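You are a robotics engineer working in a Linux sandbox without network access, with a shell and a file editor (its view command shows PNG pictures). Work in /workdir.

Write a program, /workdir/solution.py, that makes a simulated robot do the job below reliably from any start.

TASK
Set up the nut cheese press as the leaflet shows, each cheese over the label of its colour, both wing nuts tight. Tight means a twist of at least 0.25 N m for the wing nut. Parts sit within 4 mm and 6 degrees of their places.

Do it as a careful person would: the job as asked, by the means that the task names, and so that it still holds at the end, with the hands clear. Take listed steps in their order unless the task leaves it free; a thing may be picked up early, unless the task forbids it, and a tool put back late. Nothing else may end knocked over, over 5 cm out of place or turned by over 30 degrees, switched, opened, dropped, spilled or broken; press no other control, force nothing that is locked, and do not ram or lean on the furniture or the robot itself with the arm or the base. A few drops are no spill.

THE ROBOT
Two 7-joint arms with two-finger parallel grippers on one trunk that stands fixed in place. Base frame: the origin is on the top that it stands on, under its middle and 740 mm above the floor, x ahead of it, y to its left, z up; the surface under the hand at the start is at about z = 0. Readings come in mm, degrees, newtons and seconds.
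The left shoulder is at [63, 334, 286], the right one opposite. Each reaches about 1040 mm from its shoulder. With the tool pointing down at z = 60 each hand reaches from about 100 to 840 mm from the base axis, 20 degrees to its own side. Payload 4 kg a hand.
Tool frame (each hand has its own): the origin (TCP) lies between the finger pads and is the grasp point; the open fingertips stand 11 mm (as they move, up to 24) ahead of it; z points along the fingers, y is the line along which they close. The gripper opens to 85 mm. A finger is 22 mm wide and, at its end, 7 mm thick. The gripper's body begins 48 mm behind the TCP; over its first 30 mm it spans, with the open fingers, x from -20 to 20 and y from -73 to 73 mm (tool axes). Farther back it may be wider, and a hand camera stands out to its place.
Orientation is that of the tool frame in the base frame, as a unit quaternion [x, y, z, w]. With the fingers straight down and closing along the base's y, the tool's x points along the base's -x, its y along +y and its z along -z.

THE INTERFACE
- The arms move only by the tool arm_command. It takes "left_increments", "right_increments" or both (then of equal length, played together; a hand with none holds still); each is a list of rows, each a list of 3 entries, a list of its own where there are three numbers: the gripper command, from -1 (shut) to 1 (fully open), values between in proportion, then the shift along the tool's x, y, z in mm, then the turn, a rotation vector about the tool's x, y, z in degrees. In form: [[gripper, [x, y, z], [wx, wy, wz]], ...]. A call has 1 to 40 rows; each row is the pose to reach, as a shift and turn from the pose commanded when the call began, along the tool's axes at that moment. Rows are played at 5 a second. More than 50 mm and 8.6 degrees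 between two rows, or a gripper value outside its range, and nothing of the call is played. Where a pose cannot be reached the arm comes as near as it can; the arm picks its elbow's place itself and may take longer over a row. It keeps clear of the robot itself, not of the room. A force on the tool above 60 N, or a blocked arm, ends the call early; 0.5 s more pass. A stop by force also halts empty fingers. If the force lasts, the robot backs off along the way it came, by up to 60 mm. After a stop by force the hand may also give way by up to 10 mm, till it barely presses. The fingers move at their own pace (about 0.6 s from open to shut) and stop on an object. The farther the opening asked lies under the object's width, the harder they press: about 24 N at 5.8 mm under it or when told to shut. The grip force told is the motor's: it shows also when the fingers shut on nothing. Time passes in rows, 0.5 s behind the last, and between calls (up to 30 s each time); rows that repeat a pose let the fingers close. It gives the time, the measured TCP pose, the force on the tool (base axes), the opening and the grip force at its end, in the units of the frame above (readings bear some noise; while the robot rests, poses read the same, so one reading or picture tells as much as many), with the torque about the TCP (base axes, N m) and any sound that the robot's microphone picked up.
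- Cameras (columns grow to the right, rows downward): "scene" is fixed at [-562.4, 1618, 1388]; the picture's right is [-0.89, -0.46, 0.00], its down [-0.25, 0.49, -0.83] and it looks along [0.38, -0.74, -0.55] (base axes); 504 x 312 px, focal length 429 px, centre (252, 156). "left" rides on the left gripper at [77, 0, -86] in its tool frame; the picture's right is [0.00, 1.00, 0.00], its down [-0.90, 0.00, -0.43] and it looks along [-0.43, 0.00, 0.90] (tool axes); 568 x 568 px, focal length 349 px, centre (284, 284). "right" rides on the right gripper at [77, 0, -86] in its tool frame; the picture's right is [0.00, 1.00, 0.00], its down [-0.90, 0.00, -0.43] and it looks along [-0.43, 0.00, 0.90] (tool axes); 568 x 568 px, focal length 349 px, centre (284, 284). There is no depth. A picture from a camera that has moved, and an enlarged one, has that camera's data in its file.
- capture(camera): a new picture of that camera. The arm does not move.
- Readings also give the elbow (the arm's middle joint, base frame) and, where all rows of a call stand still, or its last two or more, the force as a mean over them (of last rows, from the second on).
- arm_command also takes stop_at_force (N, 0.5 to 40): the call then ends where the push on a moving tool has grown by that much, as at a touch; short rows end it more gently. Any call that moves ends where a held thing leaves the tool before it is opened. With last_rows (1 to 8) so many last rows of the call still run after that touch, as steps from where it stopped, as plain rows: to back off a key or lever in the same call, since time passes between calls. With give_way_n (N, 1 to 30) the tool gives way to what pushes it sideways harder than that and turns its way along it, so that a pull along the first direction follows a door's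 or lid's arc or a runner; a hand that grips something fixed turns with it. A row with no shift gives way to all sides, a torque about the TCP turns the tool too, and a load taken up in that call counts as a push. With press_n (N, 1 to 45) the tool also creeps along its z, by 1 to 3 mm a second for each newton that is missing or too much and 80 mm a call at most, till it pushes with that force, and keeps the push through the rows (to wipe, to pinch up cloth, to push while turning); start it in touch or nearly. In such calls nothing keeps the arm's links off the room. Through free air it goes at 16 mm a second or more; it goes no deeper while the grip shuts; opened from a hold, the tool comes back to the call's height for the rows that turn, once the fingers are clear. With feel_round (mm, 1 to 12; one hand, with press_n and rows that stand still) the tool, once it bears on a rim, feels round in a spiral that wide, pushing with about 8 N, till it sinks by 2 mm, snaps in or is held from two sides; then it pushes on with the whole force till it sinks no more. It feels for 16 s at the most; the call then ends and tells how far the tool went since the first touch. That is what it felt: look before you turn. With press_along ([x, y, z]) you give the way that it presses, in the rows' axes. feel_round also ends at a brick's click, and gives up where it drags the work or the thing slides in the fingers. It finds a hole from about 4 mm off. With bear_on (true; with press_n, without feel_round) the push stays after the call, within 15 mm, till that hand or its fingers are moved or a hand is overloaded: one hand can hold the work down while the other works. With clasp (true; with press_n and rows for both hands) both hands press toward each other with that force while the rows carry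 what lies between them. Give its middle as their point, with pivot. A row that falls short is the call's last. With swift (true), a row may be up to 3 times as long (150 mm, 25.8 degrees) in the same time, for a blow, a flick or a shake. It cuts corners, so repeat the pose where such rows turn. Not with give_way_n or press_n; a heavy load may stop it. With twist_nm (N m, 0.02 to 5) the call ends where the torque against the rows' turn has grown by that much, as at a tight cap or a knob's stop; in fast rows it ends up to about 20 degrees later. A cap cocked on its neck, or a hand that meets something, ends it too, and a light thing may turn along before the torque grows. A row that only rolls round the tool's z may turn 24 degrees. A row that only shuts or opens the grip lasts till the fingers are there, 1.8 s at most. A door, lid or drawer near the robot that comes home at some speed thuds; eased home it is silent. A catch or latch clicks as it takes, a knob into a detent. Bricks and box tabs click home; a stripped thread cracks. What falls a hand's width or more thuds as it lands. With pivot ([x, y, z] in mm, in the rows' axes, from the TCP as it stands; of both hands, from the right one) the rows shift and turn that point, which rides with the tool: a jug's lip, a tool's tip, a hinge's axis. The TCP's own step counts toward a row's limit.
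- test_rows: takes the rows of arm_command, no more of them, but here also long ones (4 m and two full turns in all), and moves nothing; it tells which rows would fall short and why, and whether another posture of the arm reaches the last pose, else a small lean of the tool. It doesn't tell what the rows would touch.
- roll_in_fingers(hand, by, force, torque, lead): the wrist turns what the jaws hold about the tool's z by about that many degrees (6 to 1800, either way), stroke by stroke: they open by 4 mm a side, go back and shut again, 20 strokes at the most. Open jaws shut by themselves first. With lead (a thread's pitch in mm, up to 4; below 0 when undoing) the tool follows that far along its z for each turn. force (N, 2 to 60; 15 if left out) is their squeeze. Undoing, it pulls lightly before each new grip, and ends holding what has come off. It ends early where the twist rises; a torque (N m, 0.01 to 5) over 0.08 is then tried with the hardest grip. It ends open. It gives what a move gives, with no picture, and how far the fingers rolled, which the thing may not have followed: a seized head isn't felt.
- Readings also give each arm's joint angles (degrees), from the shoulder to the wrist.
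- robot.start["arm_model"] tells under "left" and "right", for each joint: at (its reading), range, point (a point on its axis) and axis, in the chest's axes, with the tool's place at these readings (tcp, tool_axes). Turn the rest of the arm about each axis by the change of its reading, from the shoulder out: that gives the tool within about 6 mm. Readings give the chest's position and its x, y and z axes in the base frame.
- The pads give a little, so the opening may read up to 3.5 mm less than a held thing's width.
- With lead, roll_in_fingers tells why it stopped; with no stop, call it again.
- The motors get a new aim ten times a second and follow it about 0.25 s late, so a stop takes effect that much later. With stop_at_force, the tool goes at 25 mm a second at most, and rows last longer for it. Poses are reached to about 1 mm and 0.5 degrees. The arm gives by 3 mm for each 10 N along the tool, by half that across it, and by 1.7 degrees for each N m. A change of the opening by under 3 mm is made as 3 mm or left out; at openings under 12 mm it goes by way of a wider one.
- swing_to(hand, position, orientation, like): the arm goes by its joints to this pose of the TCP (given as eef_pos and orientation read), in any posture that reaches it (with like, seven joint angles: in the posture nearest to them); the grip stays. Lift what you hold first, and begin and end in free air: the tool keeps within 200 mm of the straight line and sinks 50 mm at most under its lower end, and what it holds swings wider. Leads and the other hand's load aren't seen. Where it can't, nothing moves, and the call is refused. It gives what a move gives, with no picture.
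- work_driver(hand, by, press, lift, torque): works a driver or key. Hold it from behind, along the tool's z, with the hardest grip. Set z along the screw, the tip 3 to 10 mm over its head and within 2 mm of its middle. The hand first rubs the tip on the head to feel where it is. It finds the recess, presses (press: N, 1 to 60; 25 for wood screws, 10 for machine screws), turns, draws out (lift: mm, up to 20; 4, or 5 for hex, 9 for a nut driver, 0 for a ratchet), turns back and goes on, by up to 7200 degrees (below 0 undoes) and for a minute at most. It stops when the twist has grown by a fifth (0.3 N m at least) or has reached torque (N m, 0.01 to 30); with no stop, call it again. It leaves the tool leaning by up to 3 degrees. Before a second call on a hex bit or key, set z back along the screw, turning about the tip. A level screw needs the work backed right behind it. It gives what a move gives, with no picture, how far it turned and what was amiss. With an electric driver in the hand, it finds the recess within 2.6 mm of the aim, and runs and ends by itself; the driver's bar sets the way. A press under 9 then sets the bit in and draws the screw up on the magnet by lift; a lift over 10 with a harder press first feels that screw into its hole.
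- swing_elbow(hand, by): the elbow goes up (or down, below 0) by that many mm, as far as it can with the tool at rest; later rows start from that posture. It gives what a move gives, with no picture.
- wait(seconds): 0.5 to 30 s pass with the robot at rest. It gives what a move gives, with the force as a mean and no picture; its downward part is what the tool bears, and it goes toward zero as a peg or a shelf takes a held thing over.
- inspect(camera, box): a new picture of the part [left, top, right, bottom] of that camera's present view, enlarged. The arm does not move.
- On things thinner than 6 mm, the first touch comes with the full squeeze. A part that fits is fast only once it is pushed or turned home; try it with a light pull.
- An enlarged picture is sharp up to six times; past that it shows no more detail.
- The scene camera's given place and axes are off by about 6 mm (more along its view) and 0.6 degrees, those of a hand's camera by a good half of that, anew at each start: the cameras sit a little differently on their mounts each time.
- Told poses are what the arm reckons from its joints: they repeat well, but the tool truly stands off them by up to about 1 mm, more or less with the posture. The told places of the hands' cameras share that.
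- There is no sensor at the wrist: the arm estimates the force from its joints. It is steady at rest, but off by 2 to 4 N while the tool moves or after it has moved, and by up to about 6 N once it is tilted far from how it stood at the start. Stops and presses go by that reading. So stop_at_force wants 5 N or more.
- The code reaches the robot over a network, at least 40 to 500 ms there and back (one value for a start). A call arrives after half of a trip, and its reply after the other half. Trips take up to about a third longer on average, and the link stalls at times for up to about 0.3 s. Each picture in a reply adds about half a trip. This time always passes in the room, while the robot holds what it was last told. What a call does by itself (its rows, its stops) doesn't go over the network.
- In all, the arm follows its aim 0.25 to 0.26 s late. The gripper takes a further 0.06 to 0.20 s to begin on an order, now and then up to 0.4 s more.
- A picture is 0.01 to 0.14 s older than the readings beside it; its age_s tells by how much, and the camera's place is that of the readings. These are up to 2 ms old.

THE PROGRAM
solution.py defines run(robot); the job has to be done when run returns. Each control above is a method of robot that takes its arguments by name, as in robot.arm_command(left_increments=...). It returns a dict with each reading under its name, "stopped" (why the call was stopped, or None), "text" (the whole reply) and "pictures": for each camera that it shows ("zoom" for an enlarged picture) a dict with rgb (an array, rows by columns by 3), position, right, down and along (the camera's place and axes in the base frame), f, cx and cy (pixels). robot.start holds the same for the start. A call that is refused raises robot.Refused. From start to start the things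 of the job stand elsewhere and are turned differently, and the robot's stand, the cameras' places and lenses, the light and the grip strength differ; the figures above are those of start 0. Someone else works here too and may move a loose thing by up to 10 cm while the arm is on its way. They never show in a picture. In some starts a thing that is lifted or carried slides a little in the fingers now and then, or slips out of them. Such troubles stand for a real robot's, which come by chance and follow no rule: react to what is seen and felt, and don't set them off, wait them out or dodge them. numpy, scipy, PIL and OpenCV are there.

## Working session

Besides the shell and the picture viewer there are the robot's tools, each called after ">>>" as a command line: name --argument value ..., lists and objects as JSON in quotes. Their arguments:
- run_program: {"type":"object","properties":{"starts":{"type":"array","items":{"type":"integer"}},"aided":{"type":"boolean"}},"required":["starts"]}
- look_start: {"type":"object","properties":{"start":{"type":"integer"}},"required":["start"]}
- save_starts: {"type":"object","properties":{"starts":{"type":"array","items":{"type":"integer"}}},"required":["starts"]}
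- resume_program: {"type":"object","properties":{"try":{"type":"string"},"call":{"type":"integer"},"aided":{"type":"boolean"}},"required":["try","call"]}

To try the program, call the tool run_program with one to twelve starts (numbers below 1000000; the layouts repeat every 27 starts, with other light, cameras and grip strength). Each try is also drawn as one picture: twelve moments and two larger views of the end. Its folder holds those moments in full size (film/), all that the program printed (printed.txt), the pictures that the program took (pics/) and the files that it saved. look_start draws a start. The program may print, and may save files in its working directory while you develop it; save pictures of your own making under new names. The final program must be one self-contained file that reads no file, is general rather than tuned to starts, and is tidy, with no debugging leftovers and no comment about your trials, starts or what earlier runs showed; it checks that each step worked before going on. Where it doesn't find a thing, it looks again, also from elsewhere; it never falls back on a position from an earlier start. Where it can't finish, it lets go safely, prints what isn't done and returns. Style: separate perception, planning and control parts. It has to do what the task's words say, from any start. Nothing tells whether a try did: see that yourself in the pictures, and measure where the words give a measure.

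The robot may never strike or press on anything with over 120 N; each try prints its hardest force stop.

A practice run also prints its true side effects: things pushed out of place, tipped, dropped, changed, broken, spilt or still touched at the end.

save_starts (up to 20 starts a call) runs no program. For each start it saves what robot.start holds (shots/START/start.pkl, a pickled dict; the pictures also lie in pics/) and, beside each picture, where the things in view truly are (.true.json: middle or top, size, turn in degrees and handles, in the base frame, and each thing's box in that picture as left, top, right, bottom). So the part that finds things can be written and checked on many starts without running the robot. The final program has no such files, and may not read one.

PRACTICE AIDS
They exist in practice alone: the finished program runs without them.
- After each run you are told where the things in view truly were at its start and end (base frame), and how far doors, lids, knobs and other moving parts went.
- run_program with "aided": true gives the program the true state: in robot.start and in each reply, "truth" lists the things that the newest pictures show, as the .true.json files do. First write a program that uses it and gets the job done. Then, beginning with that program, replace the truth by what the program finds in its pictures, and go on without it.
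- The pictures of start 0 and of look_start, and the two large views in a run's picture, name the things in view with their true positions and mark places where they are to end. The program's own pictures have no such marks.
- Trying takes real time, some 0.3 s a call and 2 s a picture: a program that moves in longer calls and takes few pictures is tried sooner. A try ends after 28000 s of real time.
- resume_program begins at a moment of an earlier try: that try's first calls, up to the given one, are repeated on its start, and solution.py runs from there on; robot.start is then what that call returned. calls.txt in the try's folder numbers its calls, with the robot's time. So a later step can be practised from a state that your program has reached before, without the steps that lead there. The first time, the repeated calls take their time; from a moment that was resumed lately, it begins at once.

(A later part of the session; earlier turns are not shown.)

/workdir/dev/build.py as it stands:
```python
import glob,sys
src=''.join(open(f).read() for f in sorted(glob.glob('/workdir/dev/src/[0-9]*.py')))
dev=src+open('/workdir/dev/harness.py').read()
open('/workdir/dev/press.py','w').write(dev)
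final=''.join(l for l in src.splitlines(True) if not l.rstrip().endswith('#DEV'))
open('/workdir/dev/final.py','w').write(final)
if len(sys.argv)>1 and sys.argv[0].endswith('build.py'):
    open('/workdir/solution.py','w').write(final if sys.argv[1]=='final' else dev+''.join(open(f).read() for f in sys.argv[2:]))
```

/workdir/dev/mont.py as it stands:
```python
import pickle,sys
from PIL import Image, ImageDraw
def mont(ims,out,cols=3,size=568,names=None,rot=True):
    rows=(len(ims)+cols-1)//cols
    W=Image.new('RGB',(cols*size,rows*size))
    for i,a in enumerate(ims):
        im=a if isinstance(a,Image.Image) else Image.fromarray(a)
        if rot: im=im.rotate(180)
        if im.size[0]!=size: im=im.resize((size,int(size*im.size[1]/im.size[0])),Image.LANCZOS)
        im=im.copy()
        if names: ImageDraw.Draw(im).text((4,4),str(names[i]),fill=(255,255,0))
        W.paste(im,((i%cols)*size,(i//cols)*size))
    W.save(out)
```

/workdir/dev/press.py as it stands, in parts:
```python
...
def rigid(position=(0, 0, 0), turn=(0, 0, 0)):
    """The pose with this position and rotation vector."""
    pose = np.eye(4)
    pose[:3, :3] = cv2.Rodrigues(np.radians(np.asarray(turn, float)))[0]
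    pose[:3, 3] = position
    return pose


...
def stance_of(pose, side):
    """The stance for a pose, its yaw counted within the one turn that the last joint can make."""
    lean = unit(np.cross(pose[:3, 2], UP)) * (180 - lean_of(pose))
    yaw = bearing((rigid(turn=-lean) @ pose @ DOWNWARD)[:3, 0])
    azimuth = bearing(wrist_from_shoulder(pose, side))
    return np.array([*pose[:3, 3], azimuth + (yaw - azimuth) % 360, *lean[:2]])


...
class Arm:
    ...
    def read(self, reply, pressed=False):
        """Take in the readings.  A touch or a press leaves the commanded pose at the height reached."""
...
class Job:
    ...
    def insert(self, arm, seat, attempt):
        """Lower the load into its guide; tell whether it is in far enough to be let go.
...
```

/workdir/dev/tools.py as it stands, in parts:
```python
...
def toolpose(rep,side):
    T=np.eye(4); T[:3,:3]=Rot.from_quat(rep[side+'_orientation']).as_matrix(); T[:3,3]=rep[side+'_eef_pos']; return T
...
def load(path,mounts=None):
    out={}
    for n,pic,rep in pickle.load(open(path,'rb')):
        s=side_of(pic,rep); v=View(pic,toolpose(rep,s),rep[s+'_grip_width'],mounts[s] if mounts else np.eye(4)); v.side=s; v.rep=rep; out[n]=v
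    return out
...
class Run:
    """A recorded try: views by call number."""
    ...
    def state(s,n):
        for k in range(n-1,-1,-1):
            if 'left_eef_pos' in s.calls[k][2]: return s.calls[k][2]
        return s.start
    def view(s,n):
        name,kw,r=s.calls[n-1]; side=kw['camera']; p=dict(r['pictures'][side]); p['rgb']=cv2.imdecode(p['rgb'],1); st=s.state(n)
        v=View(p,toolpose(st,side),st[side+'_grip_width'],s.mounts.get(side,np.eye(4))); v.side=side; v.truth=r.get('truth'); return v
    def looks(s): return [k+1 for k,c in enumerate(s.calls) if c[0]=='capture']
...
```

View /tmp/m.png

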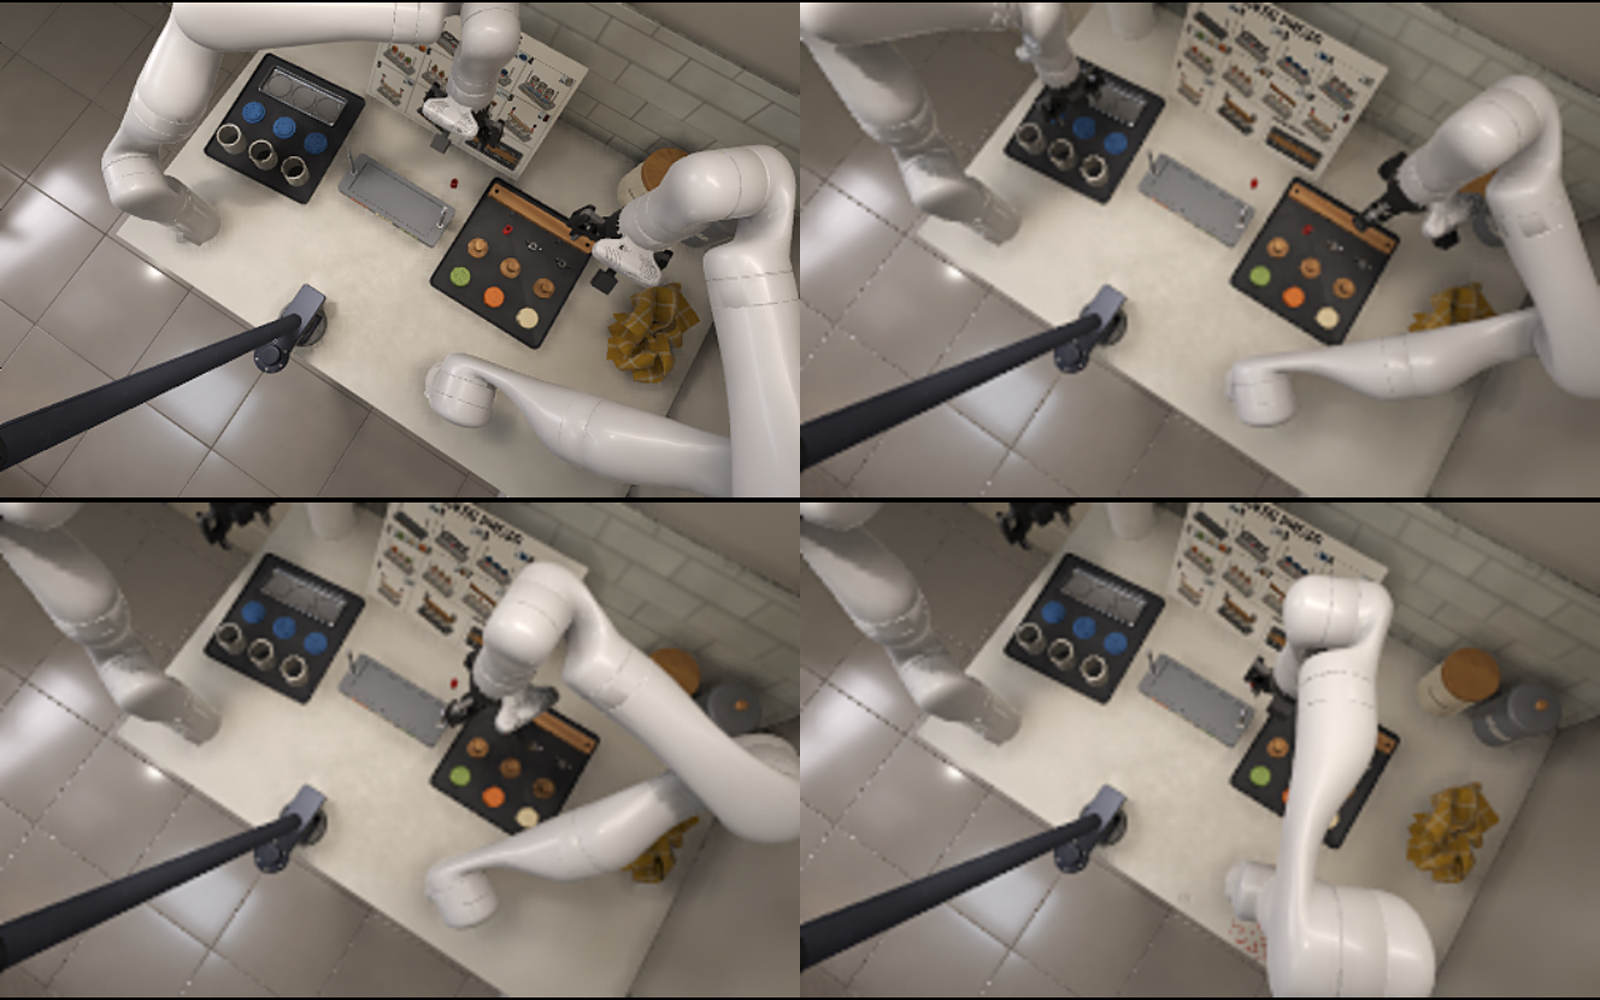

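```bash
cd /workdir; ls runs/024_start55/pics | head; python - <<'E'
import cv2,numpy as np,glob
fs=['runs/024_start55/pics/000_scene.png','runs/024_start57/pics/000_scene.png','shots/1/pics/000_scene.png','shots/28/pics/000_scene.png']
ims=[cv2.imread(f) for f in fs]
print([i is not None and i.shape for i in ims])
ims=[cv2.resize(i,(900,557),interpolation=cv2.INTER_CUBIC) for i in ims if i is not None]
while len(ims)<4: ims.append(ims[-1]*0)
cv2.imwrite('/tmp/m.png',np.vstack([np.hstack(ims[:2]),np.hstack(ims[2:])]))
E
```

```text
000_left.json
000_left.png
000_right.json
000_right.png
000_scene.json
000_scene.png
003_left.json
003_left.png
006_left.json
006_left.png
[(312, 504, 3), (312, 504, 3), (312, 504, 3), (312, 504, 3)]
```

View /tmp/m.png

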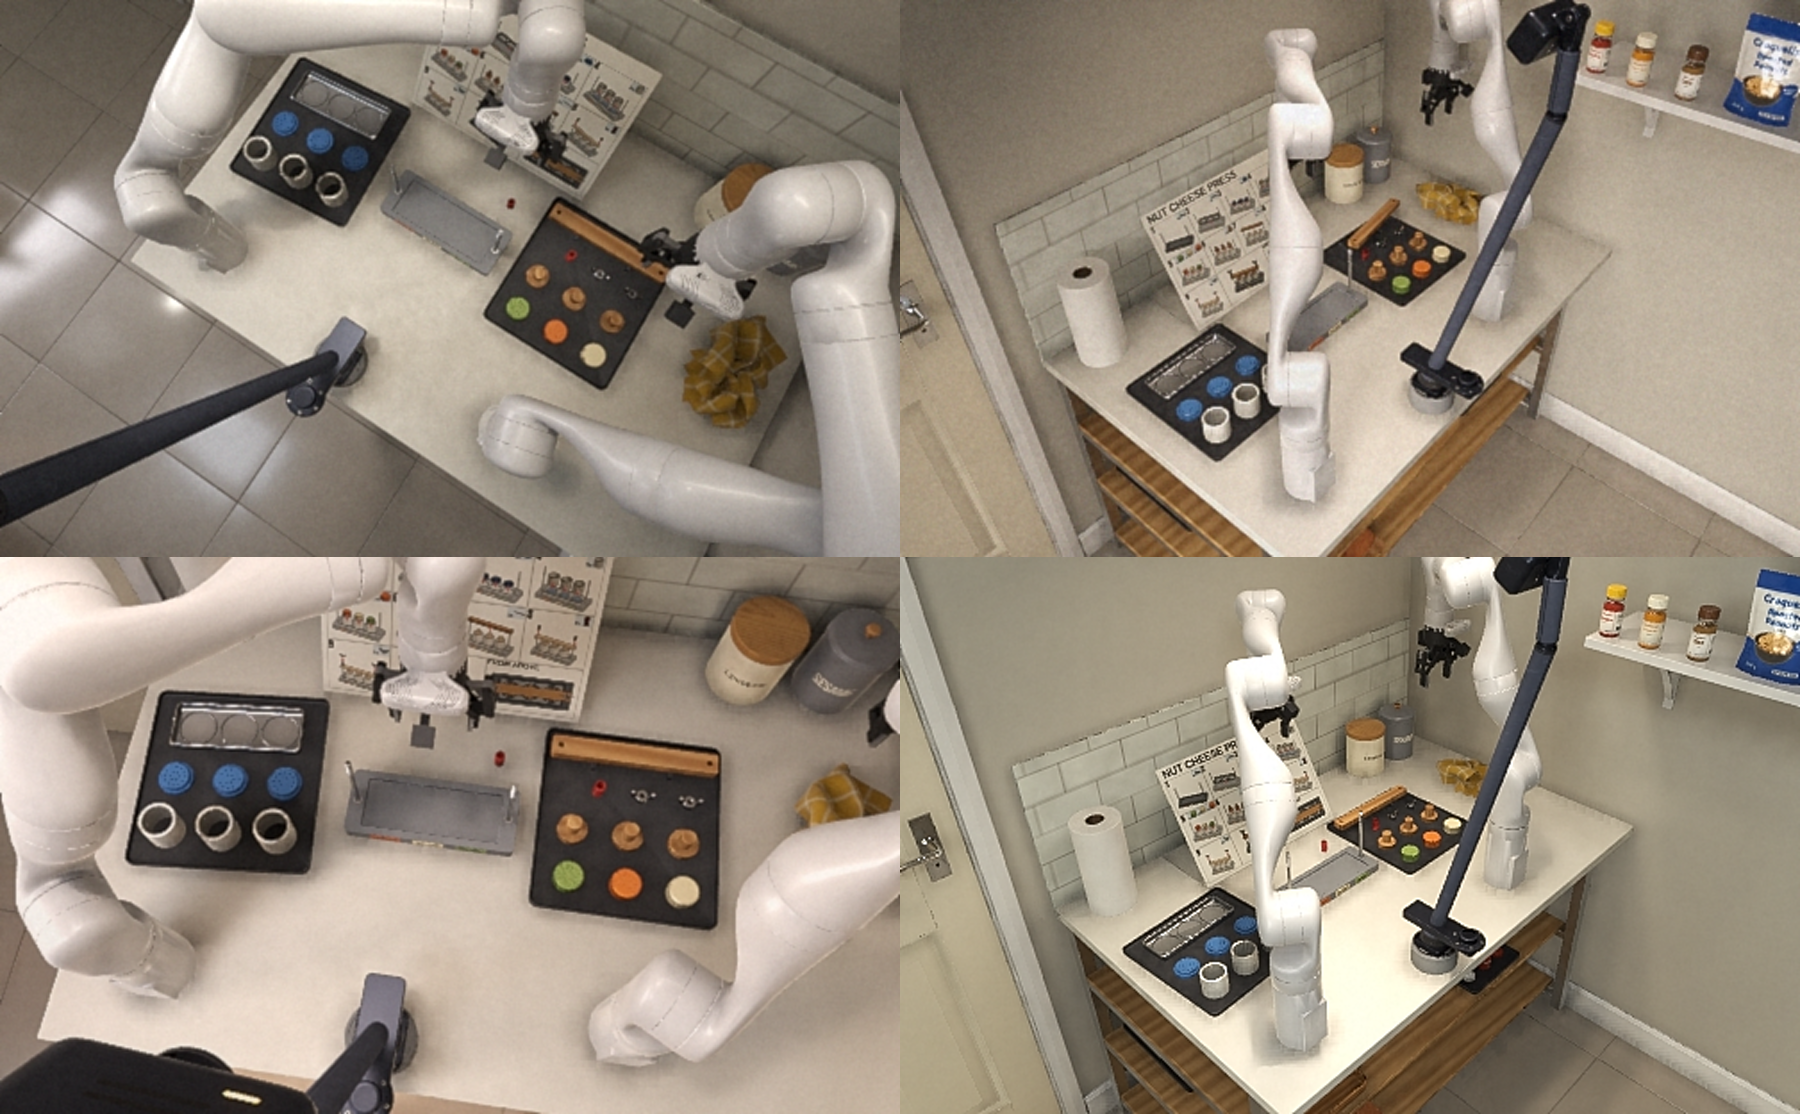

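```bash
cd /workdir; python - <<'E'
import json,numpy as np
np.set_printoptions(precision=0,suppress=True)
def ray(f,u,v):
    c=json.load(open(f)); 
    if f.endswith('57/pics/000_scene.json'): pass
    u=u*504/900; v=v*312/557
    g=lambda k:np.array(c[k],float)
    return g('position'),g('along')+g('right')*(u-c['cx'])/c['f']+g('down')*(v-c['cy'])/c['f']
print(open('runs/024_start57/pics/000_scene.json').read())
for f,pts in (('runs/024_start57/pics/000_scene.json',dict(corner=(710,253),farcorner=(485,148),jar1=(700,70),jar1top=(705,22),jar3=(787,100),shelf0=(678,80))),('shots/28/pics/000_scene.json',dict(corner=(733,270),jar1=(710,78),jar1top=(718,28),jar3=(797,102),shelf0=(686,85)))):
    try:
      for k,(u,v) in pts.items():
        p,d=ray(f,u,v)
        print(k,'z=0',p-d*p[2]/d[2], *[p+d*(y-p[1])/d[1] for y in (-650,-700,-750)])
    except Exception as e: print(e)
E
grep -n -i "jar\|shelf" -r runs/0*/printed.txt | head
```

```text
{"position": [-582.8, 966.5, 1248.5], "right": [-0.7683, -0.6401, 0.0], "down": [-0.4034, 0.4842, -0.7764], "along": [0.4969, -0.5965, -0.6303], "f": 428.6, "cx": 252.0, "cy": 156.0, "age_s": 0.076}
corner z=0 [ -68. -748.    0.] [ -97. -650.   71.] [ -82. -700.   35.] [ -67. -750.   -1.]
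farcorner z=0 [ 748. -810.    0.] [ 628. -650.  112.] [ 665. -700.   77.] [ 703. -750.   42.]
jar1 z=0 [  478. -1829.     0.] [  31. -650.  527.] [  50. -700.  504.] [  69. -750.  482.]
jar1top z=0 [  686. -2313.     0.] [  43. -650.  633.] [  62. -700.  614.] [  81. -750.  595.]
jar3 z=0 [  120. -1789.     0.] [-171. -650.  516.] [-158. -700.  493.] [-145. -750.  471.]
shelf0 z=0 [  502. -1691.     0.] [  77. -650.  489.] [  98. -700.  465.] [ 118. -750.  442.]
corner z=0 [ -62. -780.    0.] [-110. -650.   85.] [ -91. -700.   52.] [ -73. -750.   19.]
jar1 z=0 [  723. -2080.     0.] [  48. -650.  535.] [  71. -700.  517.] [  95. -750.  498.]
jar1top z=0 [ 1057. -2768.     0.] [  52. -650.  647.] [  76. -700.  632.] [ 100. -750.  616.]
jar3 z=0 [  339. -2074.     0.] [-155. -650.  534.] [-138. -700.  515.] [-120. -750.  496.]
shelf0 z=0 [  752. -1933.     0.] [ 103. -650.  505.] [ 128. -700.  485.] [ 154. -750.  465.]
```

```bash
cd /workdir; grep -v "peak\| find " runs/024_start57/log.txt | sed -n '14,75p' | cut -c1-300
```

```text
#18 labels [[-0.12  0.46] [ 0.04  0.16] [ 0.45  0.43]] ([0.44 0.67] [0.02 0.12] [-0.13  0.47])
#18 ===== drip pan
#18 grasp drip pan 3.19 [455.36 278.79  25.13 269.99   6.    -0.  ]
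#19    l t=55.7 n=5 [456.3 278.8 133.  270.2   6.1  -0.1] e [0.94 0.01 0.59] [ 0.1 -0.1  0.2] w 85.30 0.00 F [ 1.7 -0.5 -0.8] Tz -0.04 sw -31 q7 -69 
#20 elbow -9.68
#21 follow drip pan 0.82 [455.82 280.07   4.  ] [ 0.46 -0.25  0.  ] | err [ 0.8  0.1 -0.5] tilt 0 90.01
#22    l t=59.8 n=2 [455.5 279.   50.7 270.2   6.2   0. ] e [ 0.31  0.37 -0.04] [ 0.2 -0.   0.3] w 85.30 0.00 F [ 0.9 -0.6 -0.9] Tz -0.04 sw -10 q7 -91 
#23    l t=61.8 n=6 [456.  278.5  24.9 270.2   6.1  -0.1] e [ 0.49  0.32 -0.27] [ 0.1 -0.1  0.3] w 85.30 0.00 F [ 0.4  0.2 -1.9] Tz -0.02 sw -10 q7 -90 stop_at_force
#24    l t=63.5 n=1 [456.3 278.3  25.3 269.6   6.2  -0.2] e [0.79 0.12 0.13] [ 0.2 -0.1 -0.2] w 76.00 39.80 F [ 1.5 -0.3 -1. ] Tz 0.09 sw -10 q7 -90 
#25    l t=70.4 n=20 [349.9 -21.4  63.4 271.3   5.7  -0.3] e [4.24 0.4  1.9 ] [-0.5 -0.3  1.6] w 76.00 40.20 F [ 7.4  0.  -2.8] Tz 0.52 sw -13 q7 -131 
#26 held drip pan 0.27 [-0.16 -0.   -0.27] [0.01 0.34 0.  ] | err [-0.1 30.1 -1.1] tilt 1
#26 MISHAP I cannot make out the drip pan in the fingers
#27    l t=96.6 n=34 [218.1 -14.5  36.4  88.1  -5.6   0.8] e [-3.94  3.74 -1.9 ] [ 0.6  0.5 -1.5] w 76.00 40.20 F [-1.   0.9 -2.9] Tz -0.03 sw 15 q7 -0 
#28    l t=98.6 n=5 [218.6 -14.8  21.6  88.4  -4.9   0.5] e [ 0.5 -0.3  5.2] [ 0.6 -0.3  0.3] w 76.00 40.20 F [ 1.3  0.6 -3. ] Tz -0.13 sw 13 q7 -2 stop_at_force stopped in row 5 (left hand): the force on the tool changed by as much as was asked; the commanded pose now lies on the row's line, as far
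#29    l t=100.3 n=4 [218.1 -14.4  76.8  87.9  -5.6   0.5] e [0.  0.1 0.2] [-0.  -0.3 -0.2] w 85.30 0.00 F [ 0.1 -0.3 -0.9] Tz -0.06 sw 16 q7 3 
#30    r t=101.5 n=2 [ 339.9 -319.8  165.3  200.     0.1    0. ] e [-0.1  0.2  0.3] [0.1 0.  0. ] w 85.30 0.10 F [-0.1  1.5 -1.2] Tz 0.15 sw -3 q7 15 
#31    r t=103.6 n=6 [ 419.8 -380.7  229.6  200.     0.2    0.3] e [-0.2 -0.7 -0.4] [0.2 0.3 0. ] w 85.30 0.10 F [ 1.7  1.8 -0.8] Tz -0.07 sw -3 q7 27 
#32    l t=105.4 n=5 [218.  -40.8 153.1  90.1  -0.1  -0.2] e [-0.48  0.49  0.16] [-0.1 -0.2  0.1] w 85.30 0.10 F [ 0.4 -1.  -0.8] Tz -0.02 sw 18 q7 4 
#34    l t=109.8 n=16 [239.5  -3.  152.6 209.8  -0.2  -0.1] e [-0.63  0.79 -0.34] [-0.2 -0.1 -0.2] w 85.30 0.10 F [0.1 0.8 0. ] Tz 0.01 sw 2 q7 -93 
#35 check drip pan 0.09 [ 0.47  0.26 -0.29] 1.75 | err [127.  -34.9  18.3] tilt 0
#35 fallen drip pan [218.48  11.71  10.55] 0.73 [219.03  13.42   6.66] 0.44 True flat 0.71 [219.24  12.77   8.55] True
#35 fallen drip pan [206.48   7.71  10.55] 0.62 [218.37  12.74   5.21] 5.92 True flat 0.71 [219.24  12.78   8.55] False
#35 fallen drip pan [214.48 -52.29  10.55] 0.49 [217.24 -51.48   5.54] 1.37 True flat 0.48 [217.36 -51.41   8.55] False
#35 fallen drip pan [286.48  71.71  10.55] 0.46 [286.46  74.51   6.22] 1.87 False flat 0.06 [287.65  74.65 164.05] True
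#35 sought drip pan 0.71 [219.24  12.78   8.55] 0.00 | err [ 0.2 -2.2 -0.4] tilt 0
#35 grasp drip pan 6.20 [219.24  12.78  20.06 268.33   0.    -0.  ]
#36    l t=139.3 n=10 [219.   12.7 126.6 268.1  -0.1  -0.4] e [-0.24 -0.08 -0.74] [-0.1 -0.4 -0.3] w 85.30 0.00 F [ 2.1  0.6 -0.1] Tz -0.02 sw -3 q7 -146 
#37 follow drip pan 0.77 [219.83  14.61   0.  ] [0.59 1.84 0.  ] | err [ 0.8 -0.4 -0.4] tilt 0 -91.82
#38    l t=141.4 n=2 [220.6  14.7  46.4 268.1   0.1  -0.4] e [ 0.53  0.01 -0.4 ] [ 0.1 -0.4 -0.4] w 85.30 0.10 F [ 0.6 -0.3  0. ] Tz -0.04 sw -3 q7 -142 
#39    l t=143.3 n=6 [219.6  14.3  19.7 268.1  -0.1  -0.4] e [ 0.3  -0.3  -0.76] [-0.1 -0.4 -0.4] w 85.30 0.10 F [ 0.2 -0.2 -1.2] Tz 0.05 sw -3 q7 -141 stop_at_force
#40    l t=145.0 n=1 [219.6  14.2  20.2 268.5  -0.1  -0.4] e [ 0.3  -0.4  -0.26] [-0.1 -0.4  0.1] w 76.00 40.20 F [ 0.9 -0.1  0. ] Tz 0.02 sw -3 q7 -141 
#41    l t=149.5 n=12 [345.8 -20.6  60.1 270.2  -0.2  -0.4] e [ 0.18 -0.14 -0.3 ] [-0.2  0.  -0.3] w 76.00 40.40 F [ 0.8 -0.1 -2. ] Tz -0.11 sw -4 q7 -134 
#42 held drip pan 0.69 [ 0.21  0.27 -0.77] [ 0.   -0.08 -0.  ] | err [ 0.1 -0.  -0.8] tilt 0
#42 follow slab 0.74 [347.35 -21.31   0.  ] [ 1.65 -1.27  0.  ] | err [21.4  2.7 -0.3] tilt 0 89.94
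#43    l t=154.4 n=1 [345.6 -21.   48.1 270.7  -0.2  -0.5] e [ 0.42 -0.54  0.17] [-0.1 -0.1 -0.1] w 76.00 40.10 F [ 0.6  0.4 -3. ] Tz -0.07 sw -4 q7 -134 
#43 entry [-0.27  0.37 -9.67] -0.23
#44    l t=156.0 n=4 [344.7 -19.9  44.  270.7  -0.2  -0.5] e [-0.21  0.19  7.74] [-0.1 -0.1 -0.1] w 76.00 40.10 F [ 1.4  1.2 -1.1] Tz -0.09 sw -4 q7 -134 stop_at_force stopped in row 4 (left hand): the force on the tool changed by as much as was asked; the commanded pose now lies on the row's line, 
#44 seat drip pan [ 0.63 -0.73 -7.57] [ 1.4  1.2 -1.1]
#45 held drip pan 0.70 [-0.13  0.11  0.35] [-0.    0.13  0.  ] | err [ 0.2  0.6 -0.2] tilt 0
#46    l t=158.0 n=2 [346.  -21.   59.8 270.2  -0.3  -0.6] e [ 0.75 -0.47 -0.18] [-0.2 -0.2 -0.3] w 76.00 39.80 F [ 0.9  0.5 -2.9] Tz -0.10 sw -4 q7 -133 
#47 held drip pan 0.69 [ 0.12 -0.1   0.36] [ 0.   -0.06 -0.  ] | err [ 0.4 -0.4 -0.8] tilt 0
#47 follow slab 0.77 [346.62 -21.29   0.  ] [ 0.92 -1.25  0.  ] | err [20.6  2.7 -0.3] tilt 0 90.11
#48    l t=162.9 n=1 [344.2 -21.   48.7 270.7  -0.3  -0.6] e [-0.31 -0.9   0.18] [-0.2 -0.2 -0.1] w 76.00 39.60 F [ 0.9 -1.  -3.4] Tz -0.02 sw -4 q7 -134 
#48 entry [ 1.06  0.43 -9.56] -0.23
#49    l t=164.5 n=4 [345.3 -20.   44.2 270.7  -0.2  -0.6] e [-0.27 -0.33  7.24] [-0.1 -0.2 -0.1] w 76.00 39.90 F [ 1.1 -0.9 -2.7] Tz -0.04 sw -4 q7 -133 stop_at_force stopped in row 4 (left hand): the force on the tool changed by as much as was asked; the commanded pose now lies on the row's line, 
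#49 seat drip pan [-0.01 -0.6  -7.06] [ 1.1 -0.9 -2.7]
#50 held drip pan 0.71 [ 0.13  0.09 -0.3 ] [ 0.   -0.01 -0.  ] | err [ 0.8  0.7 -0.1] tilt 0
#51    l t=182.5 n=2 [350.  -23.2  43.7 271.9  -0.4  -0.7] e [ 4.43 -3.53 -0.5 ] [-0.3 -0.3  1.1] w 76.00 40.50 F [-0.4  4.3  6.1] Tz -0.18 sw -5 q7 -133 press_n press_along feel_round the left tool went since the first touch: [4.1, -2.6, -0.3]
#52    l t=184.0 n=3 [344.2 -20.1  56.6 270.8   0.   -0.3] e [-1.06  0.69 -3.44] [0.1 0.1 0.3] w 76.00 40.20 F [ 0.1 -1.  -3.6] Tz -0.03 sw -5 q7 -132 
#53 held drip pan 0.67 [-0.1   0.03 -0.31] [-0.    0.13  0.  ] | err [ 0.7  0.6 -0.4] tilt 0
#53 follow slab 0.47 [343.49 -20.77   0.  ] [-2.22 -0.73  0.  ] | err [17.5  3.2 -0.3] tilt 0 90.82
#54    l t=189.2 n=1 [344.9 -20.6  47.  270.4   0.   -0.3] e [-1.42  0.82 -4.18] [0.1 0.1 0.2] w 76.00 39.60 F [ 1.2  0.5 -2.4] Tz -0.07 sw -5 q7 -132 
#54 entry [ 0.35 -0.13 -8.47] 0.09
#55    l t=190.7 n=4 [346.5 -21.4  44.1 270.4  -0.1  -0.2] e [-0.17  0.15  3.39] [-0.   0.2  0.2] w 76.00 40.10 F [ 1.7  0.8 -2.9] Tz -0.12 sw -5 q7 -131 stop_at_force stopped in row 4 (left hand): the force on the tool changed by as much as was asked; the commanded pose now lies on the row's line, 
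#55 seat drip pan [-1.22  0.7  -7.57] [ 1.7  0.8 -2.9]
#56 held drip pan 0.68 [-0.16 -0.09  0.2 ] [ 0.   -0.09 -0.  ] | err [ 0.9  0.1 -0.1] tilt 0
#57    l t=211.8 n=2 [349.9 -19.6  43.5 269.2  -0.2  -0.5] e [ 3.23  1.95 -0.6 ] [-0.1 -0.1 -1. ] w 76.00 40.40 F [-0.4 -0.3  5.1] Tz -0.24 sw -6 q7 -129 press_n press_along feel_round the left tool went since the first touch: [3.7, 1.5, -0.3]
#58    l t=213.1 n=2 [348.5 -17.4  56.  270.2   0.3  -0.2] e [ 3.19  3.13 -3.94] [ 0.4  0.2 -0.3] w 76.00 39.90 F [ 0.1  0.7 -4.4] Tz -0.12 sw -6 q7 -130 
#59 held drip pan 0.64 [-0.08  0.13 -0.55] [ 0.   -0.14 -0.  ] | err [ 1.   0.1 -0.6] tilt 0
#59 follow slab 0.48 [348.01 -20.83   0.  ] [ 2.3  -0.79  0.  ] | err [22.   3.2 -0.3] tilt 0 90.15
#60    l t=218.5 n=1 [345.3 -21.3  46.7 270.6  -0.2  -0.5] e [ 0.04 -0.74 -0.68] [-0.5 -0.3  0.2] w 76.00 40.30 F [ 1.   0.4 -2.8] Tz -0.11 sw -6 q7 -131 
#60 entry [-0.14  0.89 -8.52] -0.15
```

```bash
cd /workdir; cat /tmp/v2.py; grep "find slab" runs/024_start57/log.txt | head -3; python - <<'E'
import sys; sys.path.insert(0,'/workdir/dev')
from tools import *
r=Run('024_start57')
for n in r.looks()[:20]:
    v=r.view(n)
    print(n,[(t['name'],t['centre'],t['yaw']) for t in v.truth if 'slab' in t['name'] or 'pan' in t['name']])
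rows=r.calls[24][1]['left_increments']; T=r.scene(21).arms['left']['aim']
T=toolpose(r.state(25),'left')
for g,p,w in rows: print(stance_of(T@rigid(p,w),'left'))
E
python /tmp/v2.py 024_start57:3 024_start57:21 024_start57:26 024_start57:42
```

```text
import sys; sys.path.insert(0,'/workdir/dev')
from tools import *
ims=[]
for a in sys.argv[1:]:
    r,n=a.split(':'); v=Run(r).view(int(n)); im=v.rgb.astype(np.uint8).copy(); cv2.putText(im,a,(5,25),0,.8,(255,255,0),2); ims.append(im)
while len(ims)>3 and len(ims)%3: ims.append(0*ims[0])
im=np.vstack([np.hstack(ims[k:k+3]) for k in range(0,len(ims),3)])
cv2.imwrite('/tmp/m.png',im[...,::-1])
#10 find slab 0.72 [345.7  -20.04   0.  ] [ 0.    0.   90.13] 0.72
#106 find slab 0.70 [325.94 -23.4    0.  ] [ 0.    0.   80.63] 0.70
2 [('press slab', [345.0, -20.0, 78.0], -90.0), ('drip pan', [455.0, 280.0, 13.0], -90.0)]
4 [('press slab', [345.0, -20.0, 78.0], -90.0), ('drip pan', [455.0, 280.0, 13.0], -90.0)]
6 [('press slab', [345.0, -20.0, 78.0], -90.0), ('drip pan', [455.0, 280.0, 13.0], -90.0)]
8 [('press slab', [345.0, -20.0, 78.0], -90.0), ('drip pan', [455.0, 280.0, 13.0], -90.0)]
10 [('press slab', [345.0, -20.0, 78.0], -90.0), ('drip pan', [455.0, 280.0, 13.0], -90.0)]
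12 [('press slab', [345.0, -20.0, 78.0], -90.0), ('drip pan', [455.0, 280.0, 13.0], -90.0)]
14 [('press slab', [345.0, -20.0, 78.0], -90.0), ('drip pan', [455.0, 280.0, 13.0], -90.0)]
16 [('press slab', [345.0, -20.0, 78.0], -90.0), ('drip pan', [455.0, 280.0, 13.0], -90.0)]
18 [('press slab', [345.0, -20.0, 78.0], -90.0), ('drip pan', [455.0, 280.0, 13.0], -90.0)]
21 [('press slab', [345.0, -20.0, 78.0], -90.0), ('drip pan', [455.0, 280.0, 13.0], -90.0)]
26 [('press slab', [328.0, -23.0, 78.0], -98.0), ('drip pan', [350.0, -50.0, 52.0], -89.0)]
33 [('press slab', [325.0, -23.0, 78.0], -100.0), ('drip pan', [219.0, 15.0, 9.0], 88.0)]
35 [('press slab', [325.0, -23.0, 78.0], -100.0), ('drip pan', [219.0, 15.0, 9.0], 88.0)]
37 [('press slab', [325.0, -23.0, 78.0], -100.0), ('drip pan', [219.0, 15.0, 9.0], 88.0)]
42 [('press slab', [326.0, -24.0, 78.0], -99.0), ('drip pan', [346.0, -20.0, 50.0], 90.0)]
45 [('press slab', [326.0, -24.0, 78.0], -99.0), ('drip pan', [345.0, -20.0, 33.0], 91.0)]
47 [('press slab', [326.0, -24.0, 78.0], -99.0), ('drip pan', [346.0, -20.0, 49.0], 90.0)]
50 [('press slab', [326.0, -24.0, 78.0], -99.0), ('drip pan', [345.0, -20.0, 33.0], 91.0)]
53 [('press slab', [326.0, -24.0, 78.0], -99.0), ('drip pan', [344.0, -20.0, 46.0], 91.0)]
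56 [('press slab', [326.0, -24.0, 78.0], -99.0), ('drip pan', [346.0, -21.0, 33.0], 90.0)]
[349.81 -21.33  76.06 271.3    5.68  -0.26]
[348.35 -29.07  84.24 271.3    5.68  -0.26]
[345.09 -46.85  89.5  271.29   5.69  -0.27]
[340.83 -70.42  89.67 271.28   5.71  -0.28]
[338.16 -85.05  93.81 271.27   5.71  -0.29]
[336.52 -98.21  99.84 271.27   5.72  -0.3 ]
[ 336.65 -121.11  100.05  271.26    5.73   -0.31]
[ 337.33 -148.39  100.27  271.25    5.75   -0.32]
[ 338.02 -175.69  100.47  271.24    5.76   -0.34]
[ 338.71 -202.99  100.67  271.23    5.78   -0.35]
[ 339.38 -229.62  100.84  271.22    5.79   -0.36]
[ 339.92 -251.84  103.83  271.21    5.8    -0.37]
[ 340.44 -273.39  106.26  271.2     5.81   -0.39]
[ 341.13 -300.69  106.42  271.19    5.83   -0.4 ]
[ 341.55 -317.6   106.52  271.19    5.84   -0.41]
[ 332.12 -321.55  106.48  271.19    5.84   -0.41]
[ 311.21 -322.21  105.06  271.19    5.84   -0.41]
[ 286.49 -322.84  104.27  271.19    5.84   -0.41]
[ 261.36 -323.47  104.1   271.19    5.84   -0.41]
[ 247.38 -323.84  100.71  271.19    5.84   -0.41]Traceback (most recent call last):
  File "/tmp/v2.py", line 5, in <module>
    r,n=a.split(':'); v=Run(r).view(int(n)); im=v.rgb.astype(np.uint8).copy(); cv2.putText(im,a,(5,25),0,.8,(255,255,0),2); ims.append(im)
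                        ~~~~~~~~~~~^^^^^^^^
  File "/workdir/dev/tools.py", line 55, in view
    name,kw,r=s.calls[n-1]; side=kw['camera']; p=dict(r['pictures'][side]); p['rgb']=cv2.imdecode(p['rgb'],1); st=s.state(n)
                                 ~~^^^^^^^^^^
KeyError: 'camera'
```

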